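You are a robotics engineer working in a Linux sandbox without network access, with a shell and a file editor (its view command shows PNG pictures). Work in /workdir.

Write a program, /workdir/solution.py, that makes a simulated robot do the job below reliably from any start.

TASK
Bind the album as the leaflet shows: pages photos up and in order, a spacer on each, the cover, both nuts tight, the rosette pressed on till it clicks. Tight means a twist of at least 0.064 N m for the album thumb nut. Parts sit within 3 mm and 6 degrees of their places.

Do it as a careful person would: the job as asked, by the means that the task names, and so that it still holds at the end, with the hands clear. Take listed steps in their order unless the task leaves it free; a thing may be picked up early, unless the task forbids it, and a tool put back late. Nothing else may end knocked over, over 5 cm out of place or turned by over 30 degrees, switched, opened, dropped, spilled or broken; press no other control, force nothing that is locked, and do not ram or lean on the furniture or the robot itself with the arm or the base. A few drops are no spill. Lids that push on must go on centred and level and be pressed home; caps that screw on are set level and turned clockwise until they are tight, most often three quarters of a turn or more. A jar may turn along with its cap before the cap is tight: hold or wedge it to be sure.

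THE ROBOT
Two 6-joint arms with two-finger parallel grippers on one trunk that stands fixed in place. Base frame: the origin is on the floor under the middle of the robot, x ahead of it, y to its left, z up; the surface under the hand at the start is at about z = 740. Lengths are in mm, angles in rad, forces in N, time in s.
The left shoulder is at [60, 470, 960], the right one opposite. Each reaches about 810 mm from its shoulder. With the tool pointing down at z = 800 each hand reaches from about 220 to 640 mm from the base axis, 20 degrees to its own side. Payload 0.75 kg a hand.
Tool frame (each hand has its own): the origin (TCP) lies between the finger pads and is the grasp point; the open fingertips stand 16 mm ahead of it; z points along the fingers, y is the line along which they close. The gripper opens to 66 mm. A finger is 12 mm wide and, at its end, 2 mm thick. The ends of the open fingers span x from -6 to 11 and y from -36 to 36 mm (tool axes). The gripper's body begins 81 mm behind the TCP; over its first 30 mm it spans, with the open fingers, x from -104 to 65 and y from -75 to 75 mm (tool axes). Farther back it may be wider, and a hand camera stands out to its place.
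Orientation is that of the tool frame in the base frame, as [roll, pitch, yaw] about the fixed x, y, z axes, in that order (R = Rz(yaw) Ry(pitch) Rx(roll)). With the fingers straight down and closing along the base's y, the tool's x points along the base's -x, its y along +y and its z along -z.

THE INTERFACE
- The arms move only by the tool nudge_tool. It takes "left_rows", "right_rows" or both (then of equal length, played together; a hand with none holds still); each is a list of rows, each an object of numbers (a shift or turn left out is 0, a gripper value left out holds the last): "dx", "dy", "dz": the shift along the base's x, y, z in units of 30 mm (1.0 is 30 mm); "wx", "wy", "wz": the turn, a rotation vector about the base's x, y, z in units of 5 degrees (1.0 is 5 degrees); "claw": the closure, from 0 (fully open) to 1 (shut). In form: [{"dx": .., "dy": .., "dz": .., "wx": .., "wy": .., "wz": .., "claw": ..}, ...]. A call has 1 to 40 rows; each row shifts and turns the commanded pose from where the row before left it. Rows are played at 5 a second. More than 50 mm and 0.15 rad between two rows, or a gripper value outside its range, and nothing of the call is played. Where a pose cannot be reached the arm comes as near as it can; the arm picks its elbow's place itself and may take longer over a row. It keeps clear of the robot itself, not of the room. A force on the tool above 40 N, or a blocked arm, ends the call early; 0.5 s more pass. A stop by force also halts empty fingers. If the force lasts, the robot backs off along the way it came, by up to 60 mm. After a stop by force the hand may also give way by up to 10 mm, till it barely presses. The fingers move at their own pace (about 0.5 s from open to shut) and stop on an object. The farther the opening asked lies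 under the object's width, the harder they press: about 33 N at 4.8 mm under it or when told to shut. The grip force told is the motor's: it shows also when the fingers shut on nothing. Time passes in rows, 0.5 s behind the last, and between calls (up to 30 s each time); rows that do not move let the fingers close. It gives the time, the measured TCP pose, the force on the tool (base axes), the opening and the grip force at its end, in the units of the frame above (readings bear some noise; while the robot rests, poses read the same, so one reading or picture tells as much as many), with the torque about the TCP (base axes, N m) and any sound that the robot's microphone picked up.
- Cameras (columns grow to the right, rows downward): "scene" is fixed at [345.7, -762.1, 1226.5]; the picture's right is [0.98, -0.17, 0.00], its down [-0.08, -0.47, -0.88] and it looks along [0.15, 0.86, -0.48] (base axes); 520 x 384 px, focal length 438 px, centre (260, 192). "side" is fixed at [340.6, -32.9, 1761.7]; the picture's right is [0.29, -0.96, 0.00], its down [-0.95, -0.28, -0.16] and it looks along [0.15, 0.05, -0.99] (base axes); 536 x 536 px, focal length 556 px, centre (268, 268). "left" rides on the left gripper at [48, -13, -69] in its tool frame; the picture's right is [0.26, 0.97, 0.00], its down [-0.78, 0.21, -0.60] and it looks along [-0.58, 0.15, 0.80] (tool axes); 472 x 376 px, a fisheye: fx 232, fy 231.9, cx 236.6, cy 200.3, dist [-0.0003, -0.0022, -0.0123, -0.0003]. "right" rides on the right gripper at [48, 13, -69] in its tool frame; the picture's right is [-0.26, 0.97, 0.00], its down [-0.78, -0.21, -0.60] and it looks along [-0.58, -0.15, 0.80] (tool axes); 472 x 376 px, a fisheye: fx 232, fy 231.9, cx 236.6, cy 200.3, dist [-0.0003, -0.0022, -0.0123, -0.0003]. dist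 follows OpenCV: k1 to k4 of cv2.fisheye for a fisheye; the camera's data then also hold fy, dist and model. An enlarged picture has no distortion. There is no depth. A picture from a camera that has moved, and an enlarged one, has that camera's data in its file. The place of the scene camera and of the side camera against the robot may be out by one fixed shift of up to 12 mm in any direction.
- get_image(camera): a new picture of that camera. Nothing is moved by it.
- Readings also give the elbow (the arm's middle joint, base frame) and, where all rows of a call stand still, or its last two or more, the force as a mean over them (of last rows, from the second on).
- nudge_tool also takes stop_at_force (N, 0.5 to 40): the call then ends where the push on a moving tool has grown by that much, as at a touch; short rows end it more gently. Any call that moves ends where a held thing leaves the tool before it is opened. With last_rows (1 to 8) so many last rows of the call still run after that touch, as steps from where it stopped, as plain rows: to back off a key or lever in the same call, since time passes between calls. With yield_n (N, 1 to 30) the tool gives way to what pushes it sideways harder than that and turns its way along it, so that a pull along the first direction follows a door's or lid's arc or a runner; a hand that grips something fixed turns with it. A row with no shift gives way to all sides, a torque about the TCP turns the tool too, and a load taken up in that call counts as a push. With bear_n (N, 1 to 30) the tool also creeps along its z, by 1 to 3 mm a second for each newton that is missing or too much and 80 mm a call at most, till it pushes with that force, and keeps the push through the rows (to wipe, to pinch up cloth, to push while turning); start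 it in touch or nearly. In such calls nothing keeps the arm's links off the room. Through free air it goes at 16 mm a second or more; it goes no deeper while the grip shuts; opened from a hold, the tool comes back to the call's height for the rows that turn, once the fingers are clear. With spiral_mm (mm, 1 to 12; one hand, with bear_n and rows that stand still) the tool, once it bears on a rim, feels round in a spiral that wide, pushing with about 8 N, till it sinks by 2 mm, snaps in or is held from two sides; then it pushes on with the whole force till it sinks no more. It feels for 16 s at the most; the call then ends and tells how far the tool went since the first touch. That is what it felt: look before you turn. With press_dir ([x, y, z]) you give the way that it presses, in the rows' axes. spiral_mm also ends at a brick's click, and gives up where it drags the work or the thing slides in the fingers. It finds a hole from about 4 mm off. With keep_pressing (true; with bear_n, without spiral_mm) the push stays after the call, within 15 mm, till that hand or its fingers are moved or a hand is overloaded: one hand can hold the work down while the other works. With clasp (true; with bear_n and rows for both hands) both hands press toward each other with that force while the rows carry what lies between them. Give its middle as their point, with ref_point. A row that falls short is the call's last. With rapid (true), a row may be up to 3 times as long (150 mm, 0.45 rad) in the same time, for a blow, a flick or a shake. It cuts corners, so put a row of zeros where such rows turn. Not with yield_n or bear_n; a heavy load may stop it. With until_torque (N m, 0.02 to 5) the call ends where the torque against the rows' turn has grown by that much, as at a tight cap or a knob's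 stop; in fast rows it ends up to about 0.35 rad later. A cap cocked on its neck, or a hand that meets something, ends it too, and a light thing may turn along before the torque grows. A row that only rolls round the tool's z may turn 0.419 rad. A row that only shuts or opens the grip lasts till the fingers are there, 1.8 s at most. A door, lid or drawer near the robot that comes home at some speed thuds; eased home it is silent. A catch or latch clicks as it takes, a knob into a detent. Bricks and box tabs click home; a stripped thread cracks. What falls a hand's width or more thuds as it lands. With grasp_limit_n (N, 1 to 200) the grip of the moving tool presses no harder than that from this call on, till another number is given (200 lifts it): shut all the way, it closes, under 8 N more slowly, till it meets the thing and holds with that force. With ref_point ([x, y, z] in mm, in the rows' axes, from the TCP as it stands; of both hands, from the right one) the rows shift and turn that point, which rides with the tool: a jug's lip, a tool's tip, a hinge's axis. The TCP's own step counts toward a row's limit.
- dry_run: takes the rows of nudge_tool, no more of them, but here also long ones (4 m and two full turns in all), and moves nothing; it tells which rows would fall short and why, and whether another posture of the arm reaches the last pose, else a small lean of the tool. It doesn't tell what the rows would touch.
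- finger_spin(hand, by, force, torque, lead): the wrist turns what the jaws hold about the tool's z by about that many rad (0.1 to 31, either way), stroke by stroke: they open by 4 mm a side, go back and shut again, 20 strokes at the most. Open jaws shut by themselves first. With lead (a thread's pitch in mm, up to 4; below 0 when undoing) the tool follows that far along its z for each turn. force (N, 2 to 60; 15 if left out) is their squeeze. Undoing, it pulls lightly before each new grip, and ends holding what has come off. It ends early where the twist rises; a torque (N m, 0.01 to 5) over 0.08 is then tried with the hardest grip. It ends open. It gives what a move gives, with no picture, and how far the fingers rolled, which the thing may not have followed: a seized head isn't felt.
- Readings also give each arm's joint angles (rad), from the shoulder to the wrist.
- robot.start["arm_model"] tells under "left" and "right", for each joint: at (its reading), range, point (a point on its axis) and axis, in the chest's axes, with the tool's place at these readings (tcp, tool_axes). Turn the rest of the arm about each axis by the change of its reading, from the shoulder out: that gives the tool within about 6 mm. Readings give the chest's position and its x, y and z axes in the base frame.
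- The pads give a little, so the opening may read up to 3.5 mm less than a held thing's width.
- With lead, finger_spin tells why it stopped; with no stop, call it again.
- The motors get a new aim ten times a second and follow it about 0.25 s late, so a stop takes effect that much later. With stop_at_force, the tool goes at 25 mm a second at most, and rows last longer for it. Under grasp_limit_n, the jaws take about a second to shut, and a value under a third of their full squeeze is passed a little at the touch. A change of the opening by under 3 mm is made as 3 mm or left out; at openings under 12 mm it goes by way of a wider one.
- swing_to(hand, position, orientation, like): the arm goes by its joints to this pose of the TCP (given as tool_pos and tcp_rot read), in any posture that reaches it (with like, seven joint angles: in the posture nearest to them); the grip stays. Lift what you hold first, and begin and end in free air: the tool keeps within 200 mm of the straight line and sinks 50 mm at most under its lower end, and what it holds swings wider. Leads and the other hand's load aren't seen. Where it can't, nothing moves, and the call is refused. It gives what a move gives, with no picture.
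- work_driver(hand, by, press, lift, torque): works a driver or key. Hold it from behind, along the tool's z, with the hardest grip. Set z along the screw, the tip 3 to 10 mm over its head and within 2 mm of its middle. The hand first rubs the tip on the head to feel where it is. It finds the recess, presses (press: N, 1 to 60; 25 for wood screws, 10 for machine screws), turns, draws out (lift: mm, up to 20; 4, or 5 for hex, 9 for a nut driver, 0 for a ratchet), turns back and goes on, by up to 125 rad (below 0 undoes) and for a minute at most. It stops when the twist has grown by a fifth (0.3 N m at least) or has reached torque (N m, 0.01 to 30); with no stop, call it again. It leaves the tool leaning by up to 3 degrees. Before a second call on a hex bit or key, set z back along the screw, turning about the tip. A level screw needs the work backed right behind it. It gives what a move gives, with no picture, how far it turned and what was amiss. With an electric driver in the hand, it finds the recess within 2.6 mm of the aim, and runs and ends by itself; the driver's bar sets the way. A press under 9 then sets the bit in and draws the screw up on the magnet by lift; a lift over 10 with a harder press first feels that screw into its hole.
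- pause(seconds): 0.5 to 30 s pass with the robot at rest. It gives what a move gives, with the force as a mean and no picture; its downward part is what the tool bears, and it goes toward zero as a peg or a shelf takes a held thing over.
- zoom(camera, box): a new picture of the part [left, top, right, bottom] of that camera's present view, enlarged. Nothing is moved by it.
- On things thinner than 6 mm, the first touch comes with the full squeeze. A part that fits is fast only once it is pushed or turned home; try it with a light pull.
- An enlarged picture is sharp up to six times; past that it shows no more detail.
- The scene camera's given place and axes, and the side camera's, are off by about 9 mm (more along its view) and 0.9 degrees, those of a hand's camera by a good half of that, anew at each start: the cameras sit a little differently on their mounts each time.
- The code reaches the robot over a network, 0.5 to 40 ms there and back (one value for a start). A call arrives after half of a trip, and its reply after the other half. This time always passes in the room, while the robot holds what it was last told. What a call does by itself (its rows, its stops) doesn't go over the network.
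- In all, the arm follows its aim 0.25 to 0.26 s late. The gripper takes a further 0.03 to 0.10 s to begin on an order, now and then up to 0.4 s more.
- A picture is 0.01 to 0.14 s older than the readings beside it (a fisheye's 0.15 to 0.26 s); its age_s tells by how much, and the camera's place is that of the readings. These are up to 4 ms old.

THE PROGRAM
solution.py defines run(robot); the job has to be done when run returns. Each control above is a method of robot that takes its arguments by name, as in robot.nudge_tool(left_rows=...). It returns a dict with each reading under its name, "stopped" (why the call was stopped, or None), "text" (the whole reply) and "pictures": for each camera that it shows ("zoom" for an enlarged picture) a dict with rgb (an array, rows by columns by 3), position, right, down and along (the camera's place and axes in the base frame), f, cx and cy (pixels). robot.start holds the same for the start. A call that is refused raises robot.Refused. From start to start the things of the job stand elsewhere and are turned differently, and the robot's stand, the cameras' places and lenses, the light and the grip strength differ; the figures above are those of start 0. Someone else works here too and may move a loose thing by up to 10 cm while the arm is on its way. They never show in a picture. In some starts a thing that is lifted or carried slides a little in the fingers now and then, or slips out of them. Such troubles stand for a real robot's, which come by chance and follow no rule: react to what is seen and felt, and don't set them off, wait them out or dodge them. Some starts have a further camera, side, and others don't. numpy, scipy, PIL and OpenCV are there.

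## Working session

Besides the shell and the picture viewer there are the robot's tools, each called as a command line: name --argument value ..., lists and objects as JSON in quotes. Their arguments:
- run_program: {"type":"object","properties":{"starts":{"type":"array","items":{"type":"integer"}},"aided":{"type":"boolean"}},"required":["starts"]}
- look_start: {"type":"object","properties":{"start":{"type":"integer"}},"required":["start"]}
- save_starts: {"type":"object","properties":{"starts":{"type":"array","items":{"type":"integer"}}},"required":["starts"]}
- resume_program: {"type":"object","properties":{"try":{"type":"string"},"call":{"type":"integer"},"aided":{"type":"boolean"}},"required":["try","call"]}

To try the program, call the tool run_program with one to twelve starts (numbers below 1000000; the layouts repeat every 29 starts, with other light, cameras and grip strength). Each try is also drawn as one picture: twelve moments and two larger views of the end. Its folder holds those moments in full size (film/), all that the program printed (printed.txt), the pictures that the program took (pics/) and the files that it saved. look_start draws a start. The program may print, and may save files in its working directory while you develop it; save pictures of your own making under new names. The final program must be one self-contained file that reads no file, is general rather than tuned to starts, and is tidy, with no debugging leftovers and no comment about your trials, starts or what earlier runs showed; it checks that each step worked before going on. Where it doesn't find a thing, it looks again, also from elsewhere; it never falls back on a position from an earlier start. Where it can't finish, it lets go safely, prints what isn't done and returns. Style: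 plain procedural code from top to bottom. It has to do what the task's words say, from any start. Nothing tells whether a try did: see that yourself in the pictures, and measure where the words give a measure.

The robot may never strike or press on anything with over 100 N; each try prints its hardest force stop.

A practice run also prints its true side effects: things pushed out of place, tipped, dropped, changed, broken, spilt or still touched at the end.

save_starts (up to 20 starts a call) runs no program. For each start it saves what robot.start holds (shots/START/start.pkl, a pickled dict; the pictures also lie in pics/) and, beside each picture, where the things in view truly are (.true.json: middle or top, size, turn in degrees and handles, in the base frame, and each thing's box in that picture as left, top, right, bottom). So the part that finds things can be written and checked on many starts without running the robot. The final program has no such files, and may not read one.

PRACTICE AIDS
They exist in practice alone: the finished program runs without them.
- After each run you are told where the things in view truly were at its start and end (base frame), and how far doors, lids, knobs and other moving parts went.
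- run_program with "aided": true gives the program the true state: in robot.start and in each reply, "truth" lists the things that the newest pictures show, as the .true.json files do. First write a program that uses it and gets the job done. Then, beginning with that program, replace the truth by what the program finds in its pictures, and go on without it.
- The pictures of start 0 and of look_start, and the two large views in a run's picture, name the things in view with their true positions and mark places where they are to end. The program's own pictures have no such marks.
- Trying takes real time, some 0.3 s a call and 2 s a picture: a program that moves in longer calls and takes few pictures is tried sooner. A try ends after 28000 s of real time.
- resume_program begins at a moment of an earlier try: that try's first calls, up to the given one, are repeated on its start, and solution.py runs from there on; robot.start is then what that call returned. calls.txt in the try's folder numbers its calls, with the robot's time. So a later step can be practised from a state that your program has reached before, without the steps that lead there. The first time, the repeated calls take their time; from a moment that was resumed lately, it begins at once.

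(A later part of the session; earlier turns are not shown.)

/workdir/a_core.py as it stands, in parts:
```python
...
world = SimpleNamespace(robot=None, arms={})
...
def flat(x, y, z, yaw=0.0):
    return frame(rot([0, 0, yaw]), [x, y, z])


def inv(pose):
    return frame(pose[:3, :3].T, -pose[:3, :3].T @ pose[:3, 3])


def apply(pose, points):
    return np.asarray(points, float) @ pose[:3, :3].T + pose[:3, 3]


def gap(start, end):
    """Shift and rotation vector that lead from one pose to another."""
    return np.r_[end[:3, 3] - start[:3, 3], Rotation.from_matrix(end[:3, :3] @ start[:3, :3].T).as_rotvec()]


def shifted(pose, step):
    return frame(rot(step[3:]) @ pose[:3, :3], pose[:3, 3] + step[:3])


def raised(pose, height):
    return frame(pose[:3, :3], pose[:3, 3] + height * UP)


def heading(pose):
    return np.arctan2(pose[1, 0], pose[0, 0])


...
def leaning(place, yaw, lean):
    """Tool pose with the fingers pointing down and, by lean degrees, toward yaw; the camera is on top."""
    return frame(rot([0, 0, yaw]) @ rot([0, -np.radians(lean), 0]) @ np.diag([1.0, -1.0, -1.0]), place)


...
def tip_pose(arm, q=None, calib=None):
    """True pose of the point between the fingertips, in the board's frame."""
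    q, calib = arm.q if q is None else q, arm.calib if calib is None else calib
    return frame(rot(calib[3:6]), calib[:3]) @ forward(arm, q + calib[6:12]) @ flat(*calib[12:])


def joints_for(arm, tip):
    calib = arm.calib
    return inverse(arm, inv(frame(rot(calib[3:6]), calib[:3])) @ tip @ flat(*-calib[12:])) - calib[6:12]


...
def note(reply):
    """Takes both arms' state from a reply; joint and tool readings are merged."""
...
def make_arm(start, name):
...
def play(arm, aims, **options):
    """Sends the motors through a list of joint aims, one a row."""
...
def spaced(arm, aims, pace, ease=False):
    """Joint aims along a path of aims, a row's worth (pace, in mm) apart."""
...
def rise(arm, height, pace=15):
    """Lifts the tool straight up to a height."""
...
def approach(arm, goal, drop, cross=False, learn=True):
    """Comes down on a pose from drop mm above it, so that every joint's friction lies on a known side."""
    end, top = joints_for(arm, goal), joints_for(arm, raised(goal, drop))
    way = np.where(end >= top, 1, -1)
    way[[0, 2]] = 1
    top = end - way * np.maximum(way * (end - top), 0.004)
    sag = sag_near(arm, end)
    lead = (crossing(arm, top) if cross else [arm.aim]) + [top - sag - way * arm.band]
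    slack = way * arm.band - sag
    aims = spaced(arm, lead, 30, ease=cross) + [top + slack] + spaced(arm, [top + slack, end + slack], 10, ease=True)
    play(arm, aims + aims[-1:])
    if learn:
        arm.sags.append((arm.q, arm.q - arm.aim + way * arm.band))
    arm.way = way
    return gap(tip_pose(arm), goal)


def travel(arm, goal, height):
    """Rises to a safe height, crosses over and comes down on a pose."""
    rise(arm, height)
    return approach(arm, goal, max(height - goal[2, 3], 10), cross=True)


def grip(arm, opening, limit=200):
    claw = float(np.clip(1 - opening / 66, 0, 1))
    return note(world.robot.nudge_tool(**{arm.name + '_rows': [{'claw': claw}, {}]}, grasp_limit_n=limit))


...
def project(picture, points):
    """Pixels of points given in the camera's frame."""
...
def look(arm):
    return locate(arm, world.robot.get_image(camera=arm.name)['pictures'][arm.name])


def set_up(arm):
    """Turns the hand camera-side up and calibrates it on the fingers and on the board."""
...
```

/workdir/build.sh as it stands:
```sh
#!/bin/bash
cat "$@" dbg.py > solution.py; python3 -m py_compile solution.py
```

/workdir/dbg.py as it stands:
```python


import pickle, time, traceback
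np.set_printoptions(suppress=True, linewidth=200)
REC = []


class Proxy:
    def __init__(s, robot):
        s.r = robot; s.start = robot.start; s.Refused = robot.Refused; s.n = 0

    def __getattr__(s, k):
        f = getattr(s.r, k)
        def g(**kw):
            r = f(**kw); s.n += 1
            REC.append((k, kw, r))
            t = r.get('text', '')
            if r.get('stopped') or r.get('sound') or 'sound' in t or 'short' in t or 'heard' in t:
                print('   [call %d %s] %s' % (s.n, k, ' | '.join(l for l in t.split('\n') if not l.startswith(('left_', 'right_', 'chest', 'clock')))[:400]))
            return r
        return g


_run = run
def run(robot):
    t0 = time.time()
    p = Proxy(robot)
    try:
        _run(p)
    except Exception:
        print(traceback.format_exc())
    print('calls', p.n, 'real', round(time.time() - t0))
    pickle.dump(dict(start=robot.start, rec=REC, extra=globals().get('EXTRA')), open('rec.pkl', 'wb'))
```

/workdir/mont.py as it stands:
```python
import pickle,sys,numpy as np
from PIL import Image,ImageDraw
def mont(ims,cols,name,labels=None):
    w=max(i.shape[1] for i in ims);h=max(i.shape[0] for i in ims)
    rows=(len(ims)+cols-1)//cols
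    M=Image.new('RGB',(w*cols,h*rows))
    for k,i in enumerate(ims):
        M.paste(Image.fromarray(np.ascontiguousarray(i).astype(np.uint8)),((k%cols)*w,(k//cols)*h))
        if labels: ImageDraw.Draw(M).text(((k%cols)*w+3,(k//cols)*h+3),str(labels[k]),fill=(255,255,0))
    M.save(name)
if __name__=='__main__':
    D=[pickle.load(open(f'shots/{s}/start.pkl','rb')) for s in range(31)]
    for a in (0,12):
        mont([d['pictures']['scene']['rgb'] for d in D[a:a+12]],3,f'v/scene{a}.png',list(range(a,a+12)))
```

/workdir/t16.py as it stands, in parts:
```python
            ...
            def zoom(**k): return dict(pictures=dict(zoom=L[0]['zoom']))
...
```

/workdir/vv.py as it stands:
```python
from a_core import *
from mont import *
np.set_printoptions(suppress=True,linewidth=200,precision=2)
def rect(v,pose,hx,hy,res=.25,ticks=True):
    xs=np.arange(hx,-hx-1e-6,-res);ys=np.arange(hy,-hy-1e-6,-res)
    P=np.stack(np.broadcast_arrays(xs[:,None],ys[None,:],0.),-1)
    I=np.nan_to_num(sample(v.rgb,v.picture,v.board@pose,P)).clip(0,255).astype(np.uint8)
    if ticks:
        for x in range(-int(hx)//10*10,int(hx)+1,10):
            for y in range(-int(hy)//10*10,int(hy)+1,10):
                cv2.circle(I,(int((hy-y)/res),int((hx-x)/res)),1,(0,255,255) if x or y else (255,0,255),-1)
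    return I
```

View /workdir/v/a.png

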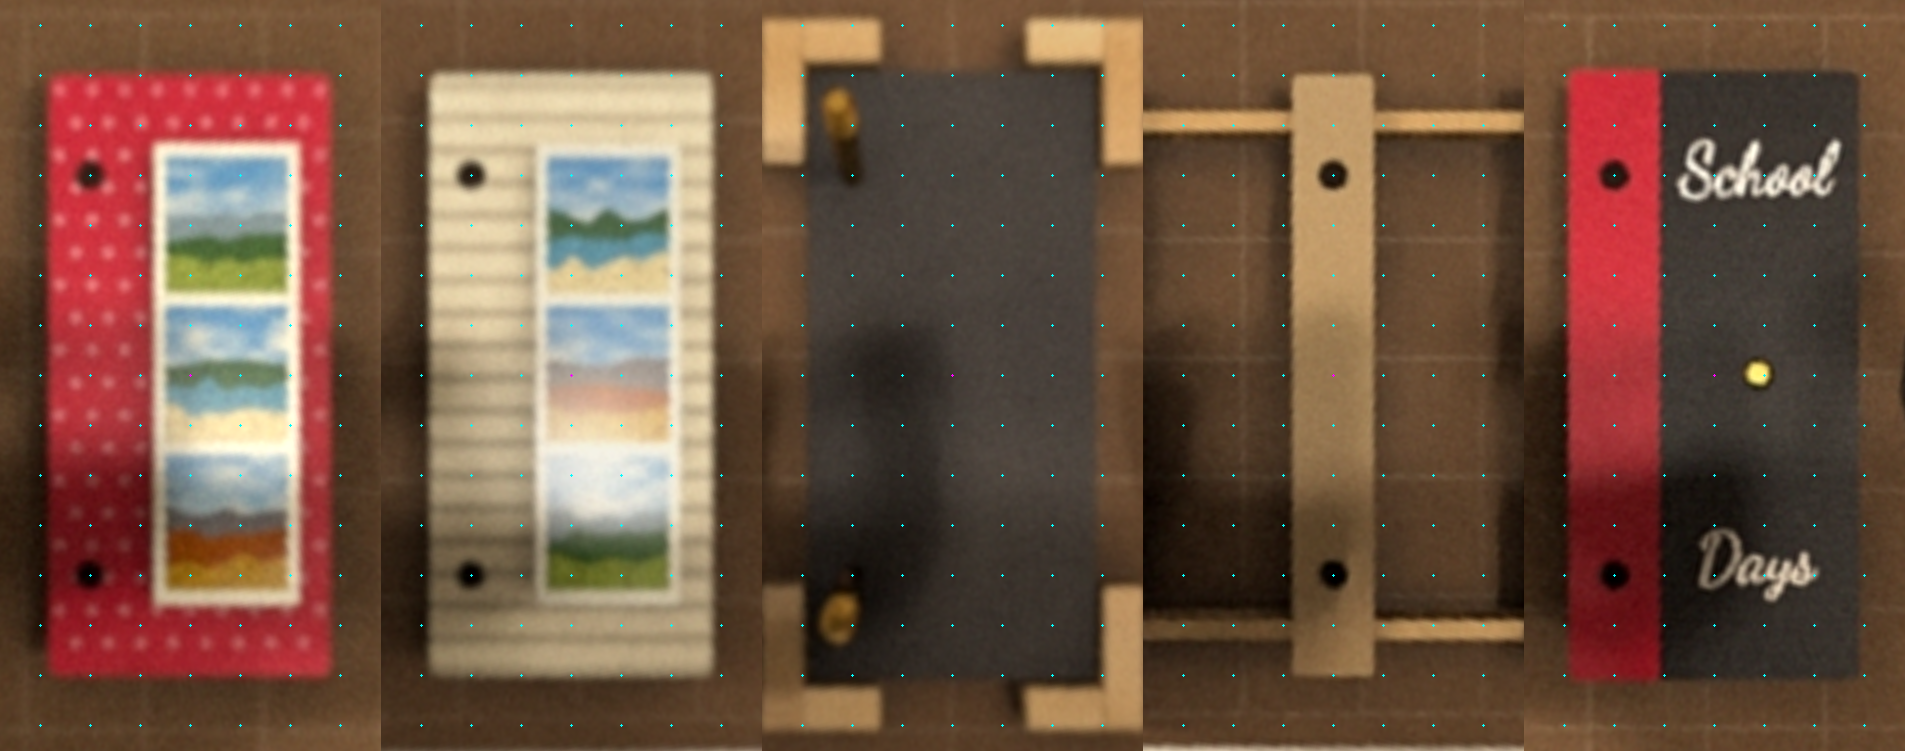

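```bash
cd /workdir && cat > exp0.py <<'E'

EXTRA=[]
K=np.array([1,1,1,1000,1000,1000])
def begin(robot):
    world.robot=robot
    for n in('left','right'): world.arms[n]=make_arm(robot.start,n)
    note(robot.start)
    world.tr=robot.start['truth']
    world.B=[t for t in world.tr if 'board' in t['name']][0]['centre']
    for arm in world.arms.values():
        set_up(arm);travel(arm,leaning([-200,arm.side*200,110],0,25),110);look(arm)
def pos(name): return [np.array(t['centre'])-[world.B[0],world.B[1],746] for t in world.tr if name in t['name']]
def zoom_at(arm,p,half,tag):
    v=inv(tip_pose(arm)@arm.mount)
    pic=world.robot.start['pictures'][arm.name]
    u=project(pic,apply(v,p));b=[u[0]-half,u[1]-half,u[0]+half,u[1]+half]
    r=world.robot.zoom(camera=arm.name,box=[int(x) for x in b])
    EXTRA.append((tag,arm.name,SimpleNamespace(picture=r['pictures']['zoom'],board=v,rgb=r['pictures']['zoom']['rgb'].astype(np.float32),tip=tip_pose(arm))))
    return r
def truth(r,name): return [(t['centre'],t['yaw'],t['tilt'],t['foot_top_z']) for t in r['truth'] if name in t['name']]
def sink(arm,goal,pace=6):
    here=tip_pose(arm)
    path=[joints_for(arm,shifted(here,gap(here,goal)*s)) for s in np.linspace(0,1,4)]
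    aims=[arm.aim+q-path[0] for q in path]
    aims=spaced(arm,aims,pace,ease=True)
    return play(arm,aims+aims[-1:]*2)
E
cat > exp.py <<'E'
def run(robot):
    begin(robot);L,R=world.arms['left'],world.arms['right']
    A=pos('back')[0]
    G=leaning([A[0]-45,A[1]-105,45],np.radians(50),38);print(joints_for(R,G))
    travel(R,G,90);look(R)
    for name,limit,errs,seat in(('red album',10,[(0,0)],3),('cream',200,[(0,3),(0,2),(2,0),(0,-2),(1,1)],5)):
        p=pos(name)[0];P=flat(p[0],p[1],7)
        hold=leaning([-5,0,-0.5],0,34)
        travel(L,raised(P@hold,45),70);EXTRA.append(('hover','left',look(L)))
        approach(L,raised(P@hold,14),8);print(approach(L,raised(P@hold,14),8)*K)
        sink(L,P@hold);print('at grasp',gap(tip_pose(L),P@hold)*K)
        r=grip(L,0,limit);print('grip',r['left_opening'],r['left_grasp_force'],r['left_force'])
        v=look(L);EXTRA.append(('gripped','left',v))
        hold=inv(P)@tip_pose(L);hold[1,3]=0
        hold=shifted(hold,[0,0,0,0,0,-heading(hold)]);print(hold)
        T=flat(A[0],A[1],38)
        travel(L,raised(T@hold,14)@flat(0,14,0),70);EXTRA.append(('over','left',look(L)))
        zoom_at(L,[A[0]+40,A[1]+20,38],40,'post');zoom_at(L,[A[0]-40,A[1]+20,38],40,'post')
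        for ex,ey in errs:
            G=flat(ex,ey,0)@T@hold
            for k in range(4):
                e=approach(L,raised(G,3),8)
                if abs(e[:2]).max()<.6:break
            EXTRA.append(('above','left',look(L)));print('above',ex,ey,gap(tip_pose(L),raised(G,3))*K)
            r=sink(L,raised(G,-7),3);print('in',gap(tip_pose(L),raised(G,-7))*K,r['left_force'],r['left_opening'])
            EXTRA.append(('in','left',look(L)))
            r=zoom_at(R,[A[0],A[1]+10,30],110,'side');print(truth(r,name))
            if (ex,ey)!=errs[-1]: rise(L,55)
        r=sink(L,raised(G,seat+4.5-38));print('down',gap(tip_pose(L),raised(G,seat+4.5-38))*K,r['left_force'])
        zoom_at(R,[A[0],A[1]+10,20],110,'side')
        grip(L,66);rise(L,55);EXTRA.append(('after','left',look(L)))
        r=zoom_at(R,[A[0],A[1]+10,20],110,'side');print(truth(r,name))
E
./build.sh a_core.py exp0.py exp.py
```

```text
(no output)
```

run_program --starts '[1]' --aided true

```text
start 1: the program ran to its end; ended at 69 s after 41 calls; force stops 0; side effects: alb red is still touched; picture: runs/013_start1/film.png
truly, at the start (base frame, mm): red album page middle [635.0, 295.0, 755.0], turned -90.0 degrees; spacer strip middle [480.0, -100.0, 754.0], turned -90.0 degrees; cream album page middle [480.0, 205.0, 755.0], turned -90.0 degrees; spacer strip middle [480.0, -148.0, 754.0], turned -90.0 degrees; green album page middle [480.0, 385.0, 755.0], turned -90.0 degrees; spacer strip middle [480.0, -196.0, 754.0], turned -90.0 degrees; pink album page middle [635.0, 205.0, 755.0], turned -90.0 degrees; spacer strip middle [480.0, -244.0, 754.0], turned -90.0 degrees; blue album page middle [480.0, 295.0, 755.0], turned -90.0 degrees; spacer strip middle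 [480.0, -292.0, 754.0], turned -90.0 degrees; album front cover middle [635.0, -105.0, 757.0], turned -90.0 degrees; album thumb nut middle [445.0, -41.0, 752.0], turned -41.0 degrees; album thumb nut middle [428.0, -348.0, 746.0], turned -21.0 degrees; red rosette middle [690.0, -222.0, 752.0], turned -56.0 degrees; album back cover middle [505.0, 50.0, 765.0], turned -90.0 degrees; brown project board middle [560.0, 50.0, 746.0], turned -90.0 degrees
truly, at the end (base frame, mm): red album page middle [506.0, 50.0, 784.0], turned -90.0 degrees; spacer strip middle [480.0, -100.0, 754.0], turned -90.0 degrees; cream album page middle [480.0, 205.0, 755.0], turned -90.0 degrees; spacer strip middle [480.0, -148.0, 754.0], turned -90.0 degrees; green album page middle [480.0, 385.0, 755.0], turned -90.0 degrees; spacer strip middle [480.0, -196.0, 754.0], turned -90.0 degrees; pink album page middle [635.0, 205.0, 755.0], turned -90.0 degrees; spacer strip middle [480.0, -244.0, 754.0], turned -90.0 degrees; blue album page middle [480.0, 295.0, 755.0], turned -90.0 degrees; spacer strip middle [480.0, -292.0, 754.0], turned -90.0 degrees; album front cover middle [635.0, -105.0, 757.0], turned -90.0 degrees; album thumb nut middle [445.0, -41.0, 752.0], turned -41.0 degrees; album thumb nut middle [428.0, -348.0, 746.0], turned -21.0 degrees; red rosette middle [690.0, -222.0, 752.0], turned -56.0 degrees; album back cover middle [505.0, 50.0, 765.0], turned -90.0 degrees; brown project board middle [560.0, 50.0, 746.0], turned -90.0 degrees
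mount left [-4.53   4.174  6.603  0.005 -0.01  -0.006] 83 92 0.0559713930353646
board left 581 0.20456293679346516 [-569.109  -43.679 -747.294    0.      -0.      -0.026   -0.       0.001   -0.007   -0.051   -0.008    0.003    0.866    0.007   14.65 ]
  locate left 440 0.85 0.15 [ 0.3 -4.9 -1.4  7.1 -0.1  2. ]
rim [1.28080085 2.71335998 4.68967325]
  locate left 213 0.92 0.12 [-0.8  0.   0.3 -2.6 -3.6  2.1]
mount right [ 0.543 -1.009 -2.129  0.004 -0.012  0.006] 91 92 0.07093084936785182
board right 653 0.18311840277477626 [-570.023  -60.956 -746.881   -0.      -0.       0.042   -0.001    0.005   -0.001   -0.052    0.001   -0.001    0.912   -0.01    14.606]
  locate right 505 0.91 0.13 [ 0.4  1.7 -0.7 -3.1  0.1  1.1]
rim [0.83457396 1.71538021 2.78727289]
  locate right 250 0.96 0.07 [-0.9  1.3  0.2  6.1 -0.4 -3. ]
[0.76784217 0.6294445  1.69549241 0.39662032 0.17149924 2.75046583]
  locate right 252 0.92 0.08 [ 2.   2.1  2.3  4.5 -7.2 -0.4]
  locate left 249 0.93 0.1 [ 0.5  0.4 -1.1 -1.7 -2.2  0.7]
[ 1.20994136 -0.07052779  0.74591801 -6.79346443  0.49766919  0.51939848]
at grasp [ 2.37367219  0.21952055  2.36058857 -8.72458829 -8.13165975  3.67536638]
grip 55.4 8.9 [-5.7, 2.3, 1.2]
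  locate left 153 0.9 0.11 [-0.   0.4 -0.3  1.4  0.2  0.2]
[[ 0.83559706 -0.00062193  0.54934249 -7.19138755]
 [ 0.         -0.99999936 -0.00113213  0.        ]
 [ 0.54934284  0.000946   -0.83559652 -3.20534499]
 [ 0.          0.          0.          1.        ]]
  locate left 209 0.85 0.11 [-0.7  0.6  0.   1.5  2.2 -1.8]
  locate left 224 0.93 0.1 [-0.   0.1  0.  -0.1  0.4  1. ]
above 0 0 [-0.1907351   0.0844356   3.5278121  -0.76871248 -1.2804453   1.90344674]
in [-0.22864245  0.60063452 -4.04054748  1.24731756  0.4866381   2.99654192] [-2.2, 2.8, 2.9] 55.4
  locate left 218 0.93 0.1 [ 0.   0.  -0.1  0.4  0.1  0.4]
Traceback (most recent call last):
  File "solution.py", line 582, in run
    _run(p)
    ~~~~^^^
  File "solution.py", line 548, in run
    r=zoom_at(R,[A[0],A[1]+10,30],110,'side');print(truth(r,name))
  File "solution.py", line 512, in zoom_at
    r=world.robot.zoom(camera=arm.name,box=[int(x) for x in b])
  File "solution.py", line 568, in g
    r = f(**kw); s.n += 1
Refused: -87 is not a number from 0 to 376

calls 40 real 46
```

```bash
cd /workdir && cat > rr.py <<'E'
import sys,pickle,numpy as np
D=pickle.load(open(sys.argv[1]+'/rec.pkl','rb'));a,b=int(sys.argv[2]),int(sys.argv[3])
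for i,(k,kw,r) in list(enumerate(D['rec'],1))[a-1:b]:
    h='left' if 'left_rows' in kw or kw.get('hand')=='left' or kw.get('camera')=='left' else 'right'
    rows=kw.get(h+'_rows')
    if rows: print(i,k,h,len(rows),r['clock'],'sum',[round(sum(x.get(c,0) for x in rows)*30,1) for c in('dx','dy','dz')],r[h+'_tool_pos'],r[h+'_force'],r[h+'_torque'],r[h+'_opening'],r[h+'_grasp_force'],r['stopped'] or '')
    elif 'pictures' in r and r['pictures']: print(i,k,h,list(r['pictures'].values())[0]['position'])
    else: print(i,k,h,r.get('clock'))
E
python3 rr.py runs/013_start1 23 41; python3 - <<'E'
from vv import *
D=pickle.load(open('runs/013_start1/rec.pkl','rb'))
X=D['extra'];mont([x[2].picture['rgb'] for x in X[1:]],3,'v/a.png',[x[0] for x in X[1:]])
E
```

```text
23 nudge_tool right 22 46.6 sum [0.4, -5.3, -74.2] [457.4, -69.2, 801.2] [1.7, 0.6, 3.4] [-0.1, 0.15, 0.06] 65.9 0.1 
24 get_image right [467.4 -83.7 884.8]
25 nudge_tool left 20 51.3 sum [271.0, 46.2, -59.4] [620.2, 304.6, 805.0] [0.7, -0.6, 2.1] [0.11, 0.19, 0.12] 65.9 0.1 
26 get_image left [622.7 320.8 889.5]
27 nudge_tool left 5 53.0 sum [-1.0, 0.5, -28.6] [619.1, 304.4, 776.9] [1.2, -0.2, 3.3] [0.08, 0.19, 0.14] 65.9 0.0 
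28 nudge_tool left 5 54.5 sum [-0.1, 0.7, -0.3] [617.8, 305.1, 775.7] [1.7, -1.0, 2.6] [0.08, 0.14, 0.1] 65.9 0.0 
29 nudge_tool left 6 56.2 sum [1.5, 0.3, -13.1] [616.7, 305.1, 760.5] [-5.7, 1.7, 3.2] [0.04, 0.09, 0.05] 65.9 0.2 
30 nudge_tool left 2 58.0 sum [0, 0, 0] [617.1, 303.7, 760.4] [-5.7, 2.3, 1.2] [-0.06, -0.18, -0.1] 55.4 8.9 
31 get_image left [620.9 319.5 844.5]
32 nudge_tool left 8 60.2 sum [1.3, -2.0, 81.2] [616.3, 304.9, 826.4] [4.3, -1.7, -4.8] [-0.06, -0.22, -0.05] 55.4 9.6 
33 nudge_tool left 21 64.9 sum [-135.8, -258.3, -40.9] [486.8, 45.9, 802.3] [-0.9, 0.7, 3.4] [0.12, 0.14, 0.14] 55.4 9.1 
34 get_image left [493.4  60.7 886.7]
35 zoom left [493.4  60.6 886.7]
36 zoom left [493.4  60.6 886.7]
37 nudge_tool left 5 66.6 sum [2.1, 14.4, -9.5] [489.0, 60.4, 789.5] [2.7, -3.3, 1.2] [0.17, 0.1, 0.16] 55.4 9.3 
38 get_image left [493.9  75.1 873.7]
39 nudge_tool left 6 68.5 sum [-0.1, 0.1, -6.4] [489.0, 60.0, 786.9] [-2.2, 2.8, 2.9] [0.11, 0.09, 0.12] 55.4 8.9 
40 get_image left [493.9  74.7 871.5]
```

View /workdir/v/a.png

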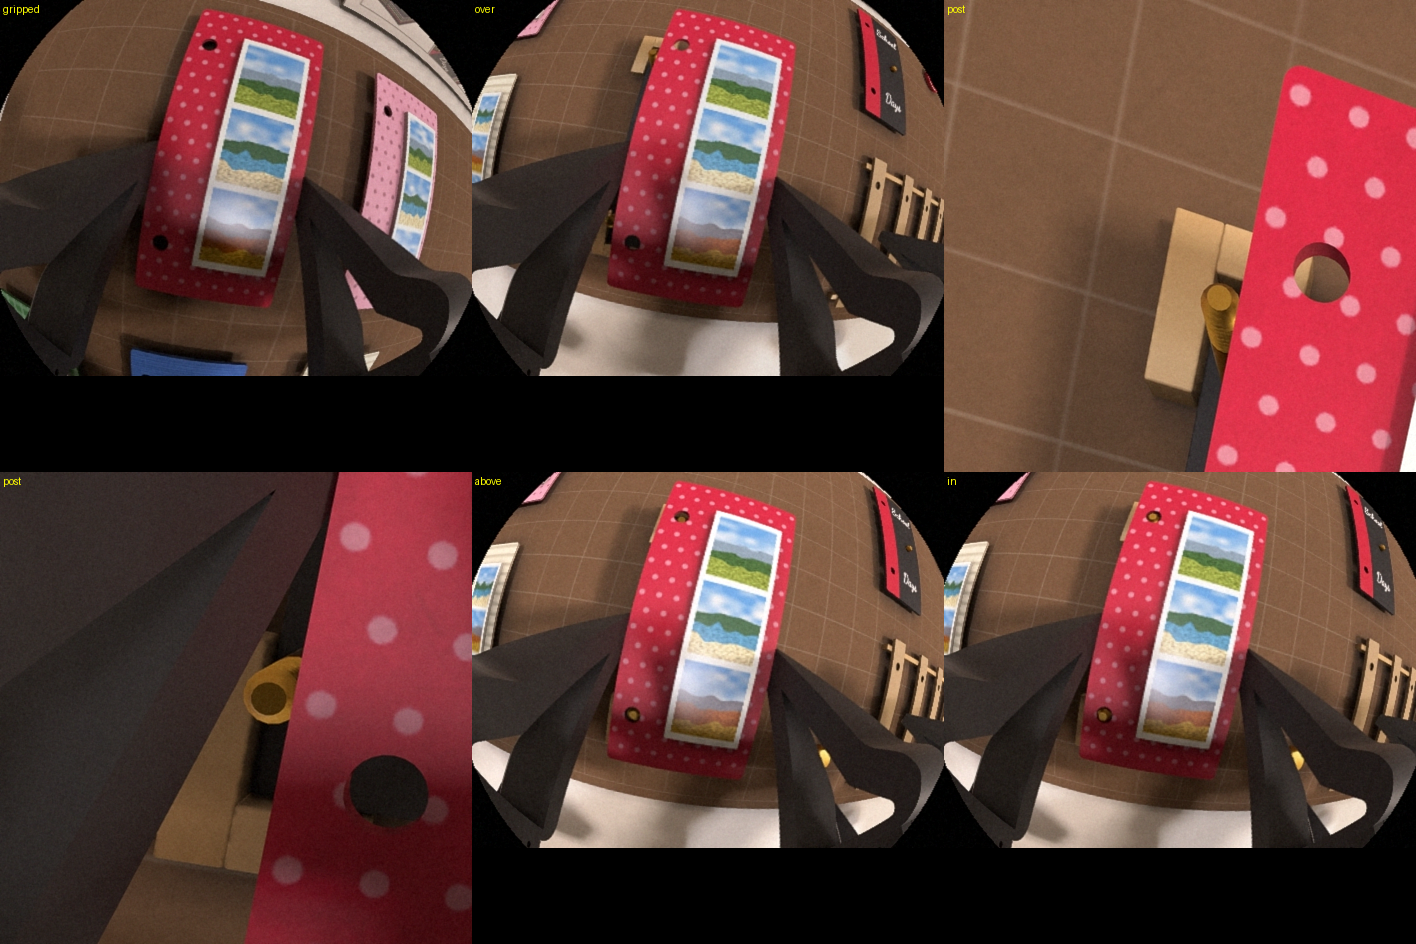

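```bash
cd /workdir && python3 - <<'E'
s=open('a_core.py').read()
s=s.replace("""    aims = spaced(arm, lead, 30, ease=cross) + [top + slack] + spaced(arm, [top + slack, end + slack], 10, ease=True)
    play(arm, aims + aims[-1:])""","""    aims = spaced(arm, lead, 30, ease=cross) + [lead[-1], top + slack]
    play(arm, aims + spaced(arm, [top + slack, end + slack], min(drop / 3, 12), ease=True) + [end + slack])""")
open('a_core.py','w').write(s)
s=open('exp0.py').read()
s=s.replace("b=[u[0]-half,u[1]-half,u[0]+half,u[1]+half]","u=np.clip(u,half,[472-half,376-half]);b=[u[0]-half,u[1]-half,u[0]+half,u[1]+half]")
s=s[:s.index('def sink')]+'''def sink(arm,goal,pace=4,tries=3):
    for k in range(tries):
        here=tip_pose(arm)
        if k and here[2,3]-goal[2,3]<0.8:break
        path=[joints_for(arm,shifted(here,gap(here,goal)*s)) for s in np.linspace(0,1,4)]
        aims=[arm.aim+q-path[0] for q in path]
        aims=spaced(arm,aims,pace,ease=True)
        r=play(arm,aims+aims[-1:]*2)
        print('    sink',(gap(tip_pose(arm),goal)*K).round(1),r[arm.name+'_force'])
    return r
'''
open('exp0.py','w').write(s)
s=open('exp.py').read()
s=s.replace("leaning([A[0]-45,A[1]-105,45],np.radians(50),38)","leaning([A[0]-70,A[1]-90,30],np.radians(45),48)").replace("raised(G,3)","raised(G,5)").replace("raised(G,-7),3)","raised(G,-7),3,2)").replace("[(0,0)],3)","[(0,0),(-2,0)],3)").replace(")*K",")*K*1")
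s=s.replace("approach(L,raised(P@hold,14),8);print","print")
open('exp.py','w').write(s)
s=open('dbg.py').read().replace("linewidth=200)","linewidth=200, precision=2)");open('dbg.py','w').write(s)
E
./build.sh a_core.py exp0.py exp.py
```

```text
(no output)
```

run_program --starts '[1]' --aided true

```text
start 1: the program ran to its end; ended at 157 s after 113 calls; force stops 0; side effects: none; picture: runs/014_start1/film.png
truly, at the start (base frame, mm): red album page middle [635.0, 295.0, 755.0], turned -90.0 degrees; spacer strip middle [480.0, -100.0, 754.0], turned -90.0 degrees; cream album page middle [480.0, 205.0, 755.0], turned -90.0 degrees; spacer strip middle [480.0, -148.0, 754.0], turned -90.0 degrees; green album page middle [480.0, 385.0, 755.0], turned -90.0 degrees; spacer strip middle [480.0, -196.0, 754.0], turned -90.0 degrees; pink album page middle [635.0, 205.0, 755.0], turned -90.0 degrees; spacer strip middle [480.0, -244.0, 754.0], turned -90.0 degrees; blue album page middle [480.0, 295.0, 755.0], turned -90.0 degrees; spacer strip middle [480.0, -292.0, 754.0], turned -90.0 degrees; album front cover middle [635.0, -105.0, 757.0], turned -90.0 degrees; album thumb nut middle [445.0, -41.0, 752.0], turned -41.0 degrees; album thumb nut middle [428.0, -348.0, 746.0], turned -21.0 degrees; red rosette middle [690.0, -222.0, 752.0], turned -56.0 degrees; album back cover middle [505.0, 50.0, 765.0], turned -90.0 degrees; brown project board middle [560.0, 50.0, 746.0], turned -90.0 degrees
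truly, at the end (base frame, mm): red album page middle [506.0, 50.0, 751.0], turned -90.0 degrees; spacer strip middle [480.0, -100.0, 754.0], turned -90.0 degrees; cream album page middle [506.0, 49.0, 756.0], turned -90.0 degrees; spacer strip middle [480.0, -148.0, 754.0], turned -90.0 degrees; green album page middle [480.0, 385.0, 755.0], turned -90.0 degrees; spacer strip middle [480.0, -196.0, 754.0], turned -90.0 degrees; pink album page middle [635.0, 205.0, 755.0], turned -90.0 degrees; spacer strip middle [480.0, -244.0, 754.0], turned -90.0 degrees; blue album page middle [480.0, 295.0, 755.0], turned -90.0 degrees; spacer strip middle [480.0, -292.0, 754.0], turned -90.0 degrees; album front cover middle [635.0, -105.0, 757.0], turned -90.0 degrees; album thumb nut middle [445.0, -41.0, 752.0], turned -40.0 degrees; album thumb nut middle [428.0, -348.0, 746.0], turned -21.0 degrees; red rosette middle [690.0, -222.0, 752.0], turned -56.0 degrees; album back cover middle [506.0, 49.0, 765.0], turned -90.0 degrees; brown project board middle [560.0, 50.0, 746.0], turned -90.0 degrees
 2.1]
at grasp [ 2.81 -0.6   2.96 -3.24 -8.21 -1.9 ]
grip 55.0 33.3 [-1.9, 1.7, 2.4]
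  locate left 115 0.97 0.07 [-0.3  0.2 -0.   0.3 -0.2  0.1]
[[ 0.83  0.    0.55 -7.98]
 [-0.   -1.    0.01  0.  ]
 [ 0.55 -0.01 -0.83 -3.2 ]
 [ 0.    0.    0.    1.  ]]
  locate left 256 0.91 0.11 [-0.4 -0.6  0.1 -0.9  1.9 -1.3]
  locate left 248 0.92 0.11 [ 0.1  0.   0.2  0.3 -0.4 -0.4]
above 0 3 [-0.32 -0.08 -0.38  0.62 -0.37  1.38]
    sink [-1.3  1.  -6.6 -3.   8.6 11.9] [-5.6, 4.8, 9.8]
    sink [-2.2  2.1 -6.4  0.5  9.8  9.4] [-4.6, 5.7, 14.7]
in [-2.15  2.05 -6.37  0.53  9.78  9.4 ] [-4.6, 5.7, 14.7] 55.0
  locate left 246 0.93 0.11 [-0.4  0.1 -0.3 -0.5  0.2  0.4]
[([507.0, 51.0, 786.0], -90.0, 0, [783.0, 788.0])]
  locate left 252 0.92 0.11 [ 0.4  0.2  0.  -0.3 -0.3  0.3]
above 0 2 [-0.92 -0.76  0.33 -3.01 -3.02 -2.2 ]
    sink [1.1 2.5 0.  2.  0.2 4.9] [1.0, -2.1, 1.6]
in [1.09 2.52 0.   1.98 0.23 4.85] [1.0, -2.1, 1.6] 55.0
  locate left 229 0.95 0.1 [ 0.1 -0.1 -0.   0.4 -0.3 -0.6]
[([504.0, 49.0, 780.0], -90.0, 0, [777.0, 782.0])]
  locate left 250 0.89 0.12 [-0.  -0.1  0.  -0.2 -0.2 -0.3]
above 2 0 [ 0.46  0.16 -1.4   1.11  1.83 -0.9 ]
    sink [ 0.3  0.9 -5.5 -4.1  6.9  9.2] [-5.3, 4.8, 9.7]
    sink [ 2.7 -0.4  7.2 -3.5 -7.6  1.1] [-2.4, 4.1, 2.3]
in [ 2.69 -0.38  7.23 -3.5  -7.65  1.08] [-2.4, 4.1, 2.3] 55.0
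  NOLOCK left
[([504.0, 51.0, 771.0], -90.0, 1, [767.0, 775.0])]
  locate left 245 0.91 0.12 [ 0.1  0.1  0.  -0.4  0.3  1. ]
above 0 -2 [ 0.15 -0.46 -0.31  0.05  0.95  3.23]
    sink [-0.7 -0.3 -5.8 -4.7  6.5  7.6] [-7.1, 8.3, 9.4]
    sink [-2.   0.1 -5.5 -8.3 10.7 11.2] [-8.7, 10.6, 16.0]
in [-1.96  0.13 -5.54 -8.27 10.66 11.17] [-8.7, 10.6, 16.0] 55.0
  locate left 245 0.94 0.13 [-0.8 -0.  -0.  -0.4  0.4 -0.1]
[([506.0, 48.0, 785.0], -91.0, 1, [782.0, 789.0])]
  locate left 260 0.95 0.1 [ 0.5  0.1 -0.2  0.3 -0.  -0. ]
above 1 1 [-0.7  -0.37  0.61  0.8   1.58  0.35]
    sink [ 1.9  1.   1.7 -4.4 -6.7  5.4] [-5.0, 6.4, 3.0]
in [ 1.93  1.03  1.73 -4.39 -6.73  5.4 ] [-5.0, 6.4, 3.0] 55.0
  locate left 216 0.92 0.09 [ 0.   0.3  0.1  0.8 -0.4 -0.3]
[([504.0, 50.0, 778.0], -90.0, 1, [775.0, 781.0])]
    sink [ 1.1  1.6 -1.5 -0.8 -3.7  1.9] [-4.4, 5.4, 3.5]
    sink [-0.1  2.2 -1.4  5.1  4.3  1.9] [-1.2, -0.2, 4.0]
    sink [-0.6  2.1 -1.2  5.4 11.5  3.3] [0.0, -3.7, 7.4]
down [-0.6   2.06 -1.16  5.44 11.53  3.31] [0.0, -3.7, 7.4]
  locate left 363 0.93 0.11 [ 0.5 -0.8 -0.4 -1.  -0.8 -1.9]
[([506.0, 49.0, 756.0], -90.0, 0, [754.0, 759.0])]
calls 113 real 154
```

```bash
cd /workdir && sed -n 14,52p runs/014_start1/printed.txt; python3 - <<'E'
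from vv import *
D=pickle.load(open('runs/014_start1/rec.pkl','rb'))
X=[x for x in D['extra'] if x[0] in('side','after')];X=X[:5]+X[-3:];mont([x[2].picture['rgb'] for x in X],4,'v/a.png',[x[0] for x in X])
E
```

```text
[ 0.15  0.16 -0.5   7.27  2.86  1.77]
    sink [ 2.9 -0.5  3.2 -4.  -7.4  6.7] [-6.9, 2.3, 2.4]
at grasp [ 2.87 -0.46  3.19 -4.05 -7.41  6.68]
grip 55.4 9.3 [-6.3, 2.8, 3.6]
  locate left 148 0.91 0.11 [-0.2  0.4 -0.2  1.8  0.4  0.7]
[[ 0.83  0.    0.55 -7.46]
 [-0.   -1.    0.    0.  ]
 [ 0.55 -0.   -0.83 -3.9 ]
 [ 0.    0.    0.    1.  ]]
  locate left 220 0.88 0.11 [-1.   0.7  0.1  0.7  3.   0.1]
  locate left 235 0.9 0.11 [ 0.5  0.6  0.2  0.9 -0.2  0.8]
above 0 0 [-1.33  1.06 -3.56  4.68  2.01 -4.47]
    sink [ 0.3 -0.4  0.3 -1.  -2.3 -0.1] [0.1, 0.4, 1.2]
in [ 0.29 -0.39  0.32 -0.98 -2.3  -0.08] [0.1, 0.4, 1.2] 55.4
  locate left 214 0.91 0.1 [-0.3 -0.3  0.1 -0.5 -0.1 -0.2]
[([505.0, 50.0, 779.0], -90.0, 0, [776.0, 782.0])]
  locate left 226 0.92 0.1 [ 0.1  0.  -0.2  0.9 -0.  -0.7]
above -2 0 [-0.47 -0.09  1.49  0.04 -0.69 -2.57]
    sink [-0.6  0.7 -0.7 -0.8 -0.3  5.9] [-0.6, 1.5, 3.1]
in [-0.57  0.67 -0.72 -0.82 -0.3   5.94] [-0.6, 1.5, 3.1] 55.4
  locate left 212 0.91 0.09 [-0.4 -0.3 -0.2 -0.2  0.3 -0.4]
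[([503.0, 49.0, 780.0], -90.0, 0, [777.0, 783.0])]
    sink [-0.3 -0.8 -3.1  1.   7.3  4.7] [1.5, -0.9, 3.7]
    sink [-0.8 -0.5 -1.7 -1.9  2.3  4.1] [-6.0, 8.5, 8.7]
    sink [-1.6  0.5 -1.8 -1.5  0.8 -6.2] [-6.4, 7.8, 11.0]
down [-1.6   0.53 -1.83 -1.54  0.83 -6.2 ] [-6.4, 7.8, 11.0]
  locate left 327 0.9 0.12 [ 0.5 -0.3 -1.1 -0.7  0.1 -0.7]
[([505.0, 50.0, 751.0], -90.0, 0, [749.0, 754.0])]
  locate left 309 0.91 0.11 [ 0.4  0.8  1.   1.1 -2.2  2.5]
[-1.41 -0.56 -0.35 -0.66  3.42  3.23]
    sink [ 2.8 -0.6  3.  -3.2 -8.2 -1.9] [-2.1, 1.4, 2.1]
at grasp [ 2.81 -0.6   2.96 -3.24 -8.21 -1.9 ]
grip 55.0 33.3 [-1.9, 1.7, 2.4]
  locate left 115 0.97 0.07 [-0.3  0.2 -0.   0.3 -0.2  0.1]
[[ 0.83  0.    0.55 -7.98]
 [-0.   -1.    0.01  0.  ]
 [ 0.55 -0.01 -0.83 -3.2 ]
 [ 0.    0.    0.    1.  ]]
  locate left 256 0.91 0.11 [-0.4 -0.6  0.1 -0.9  1.9 -1.3]
```

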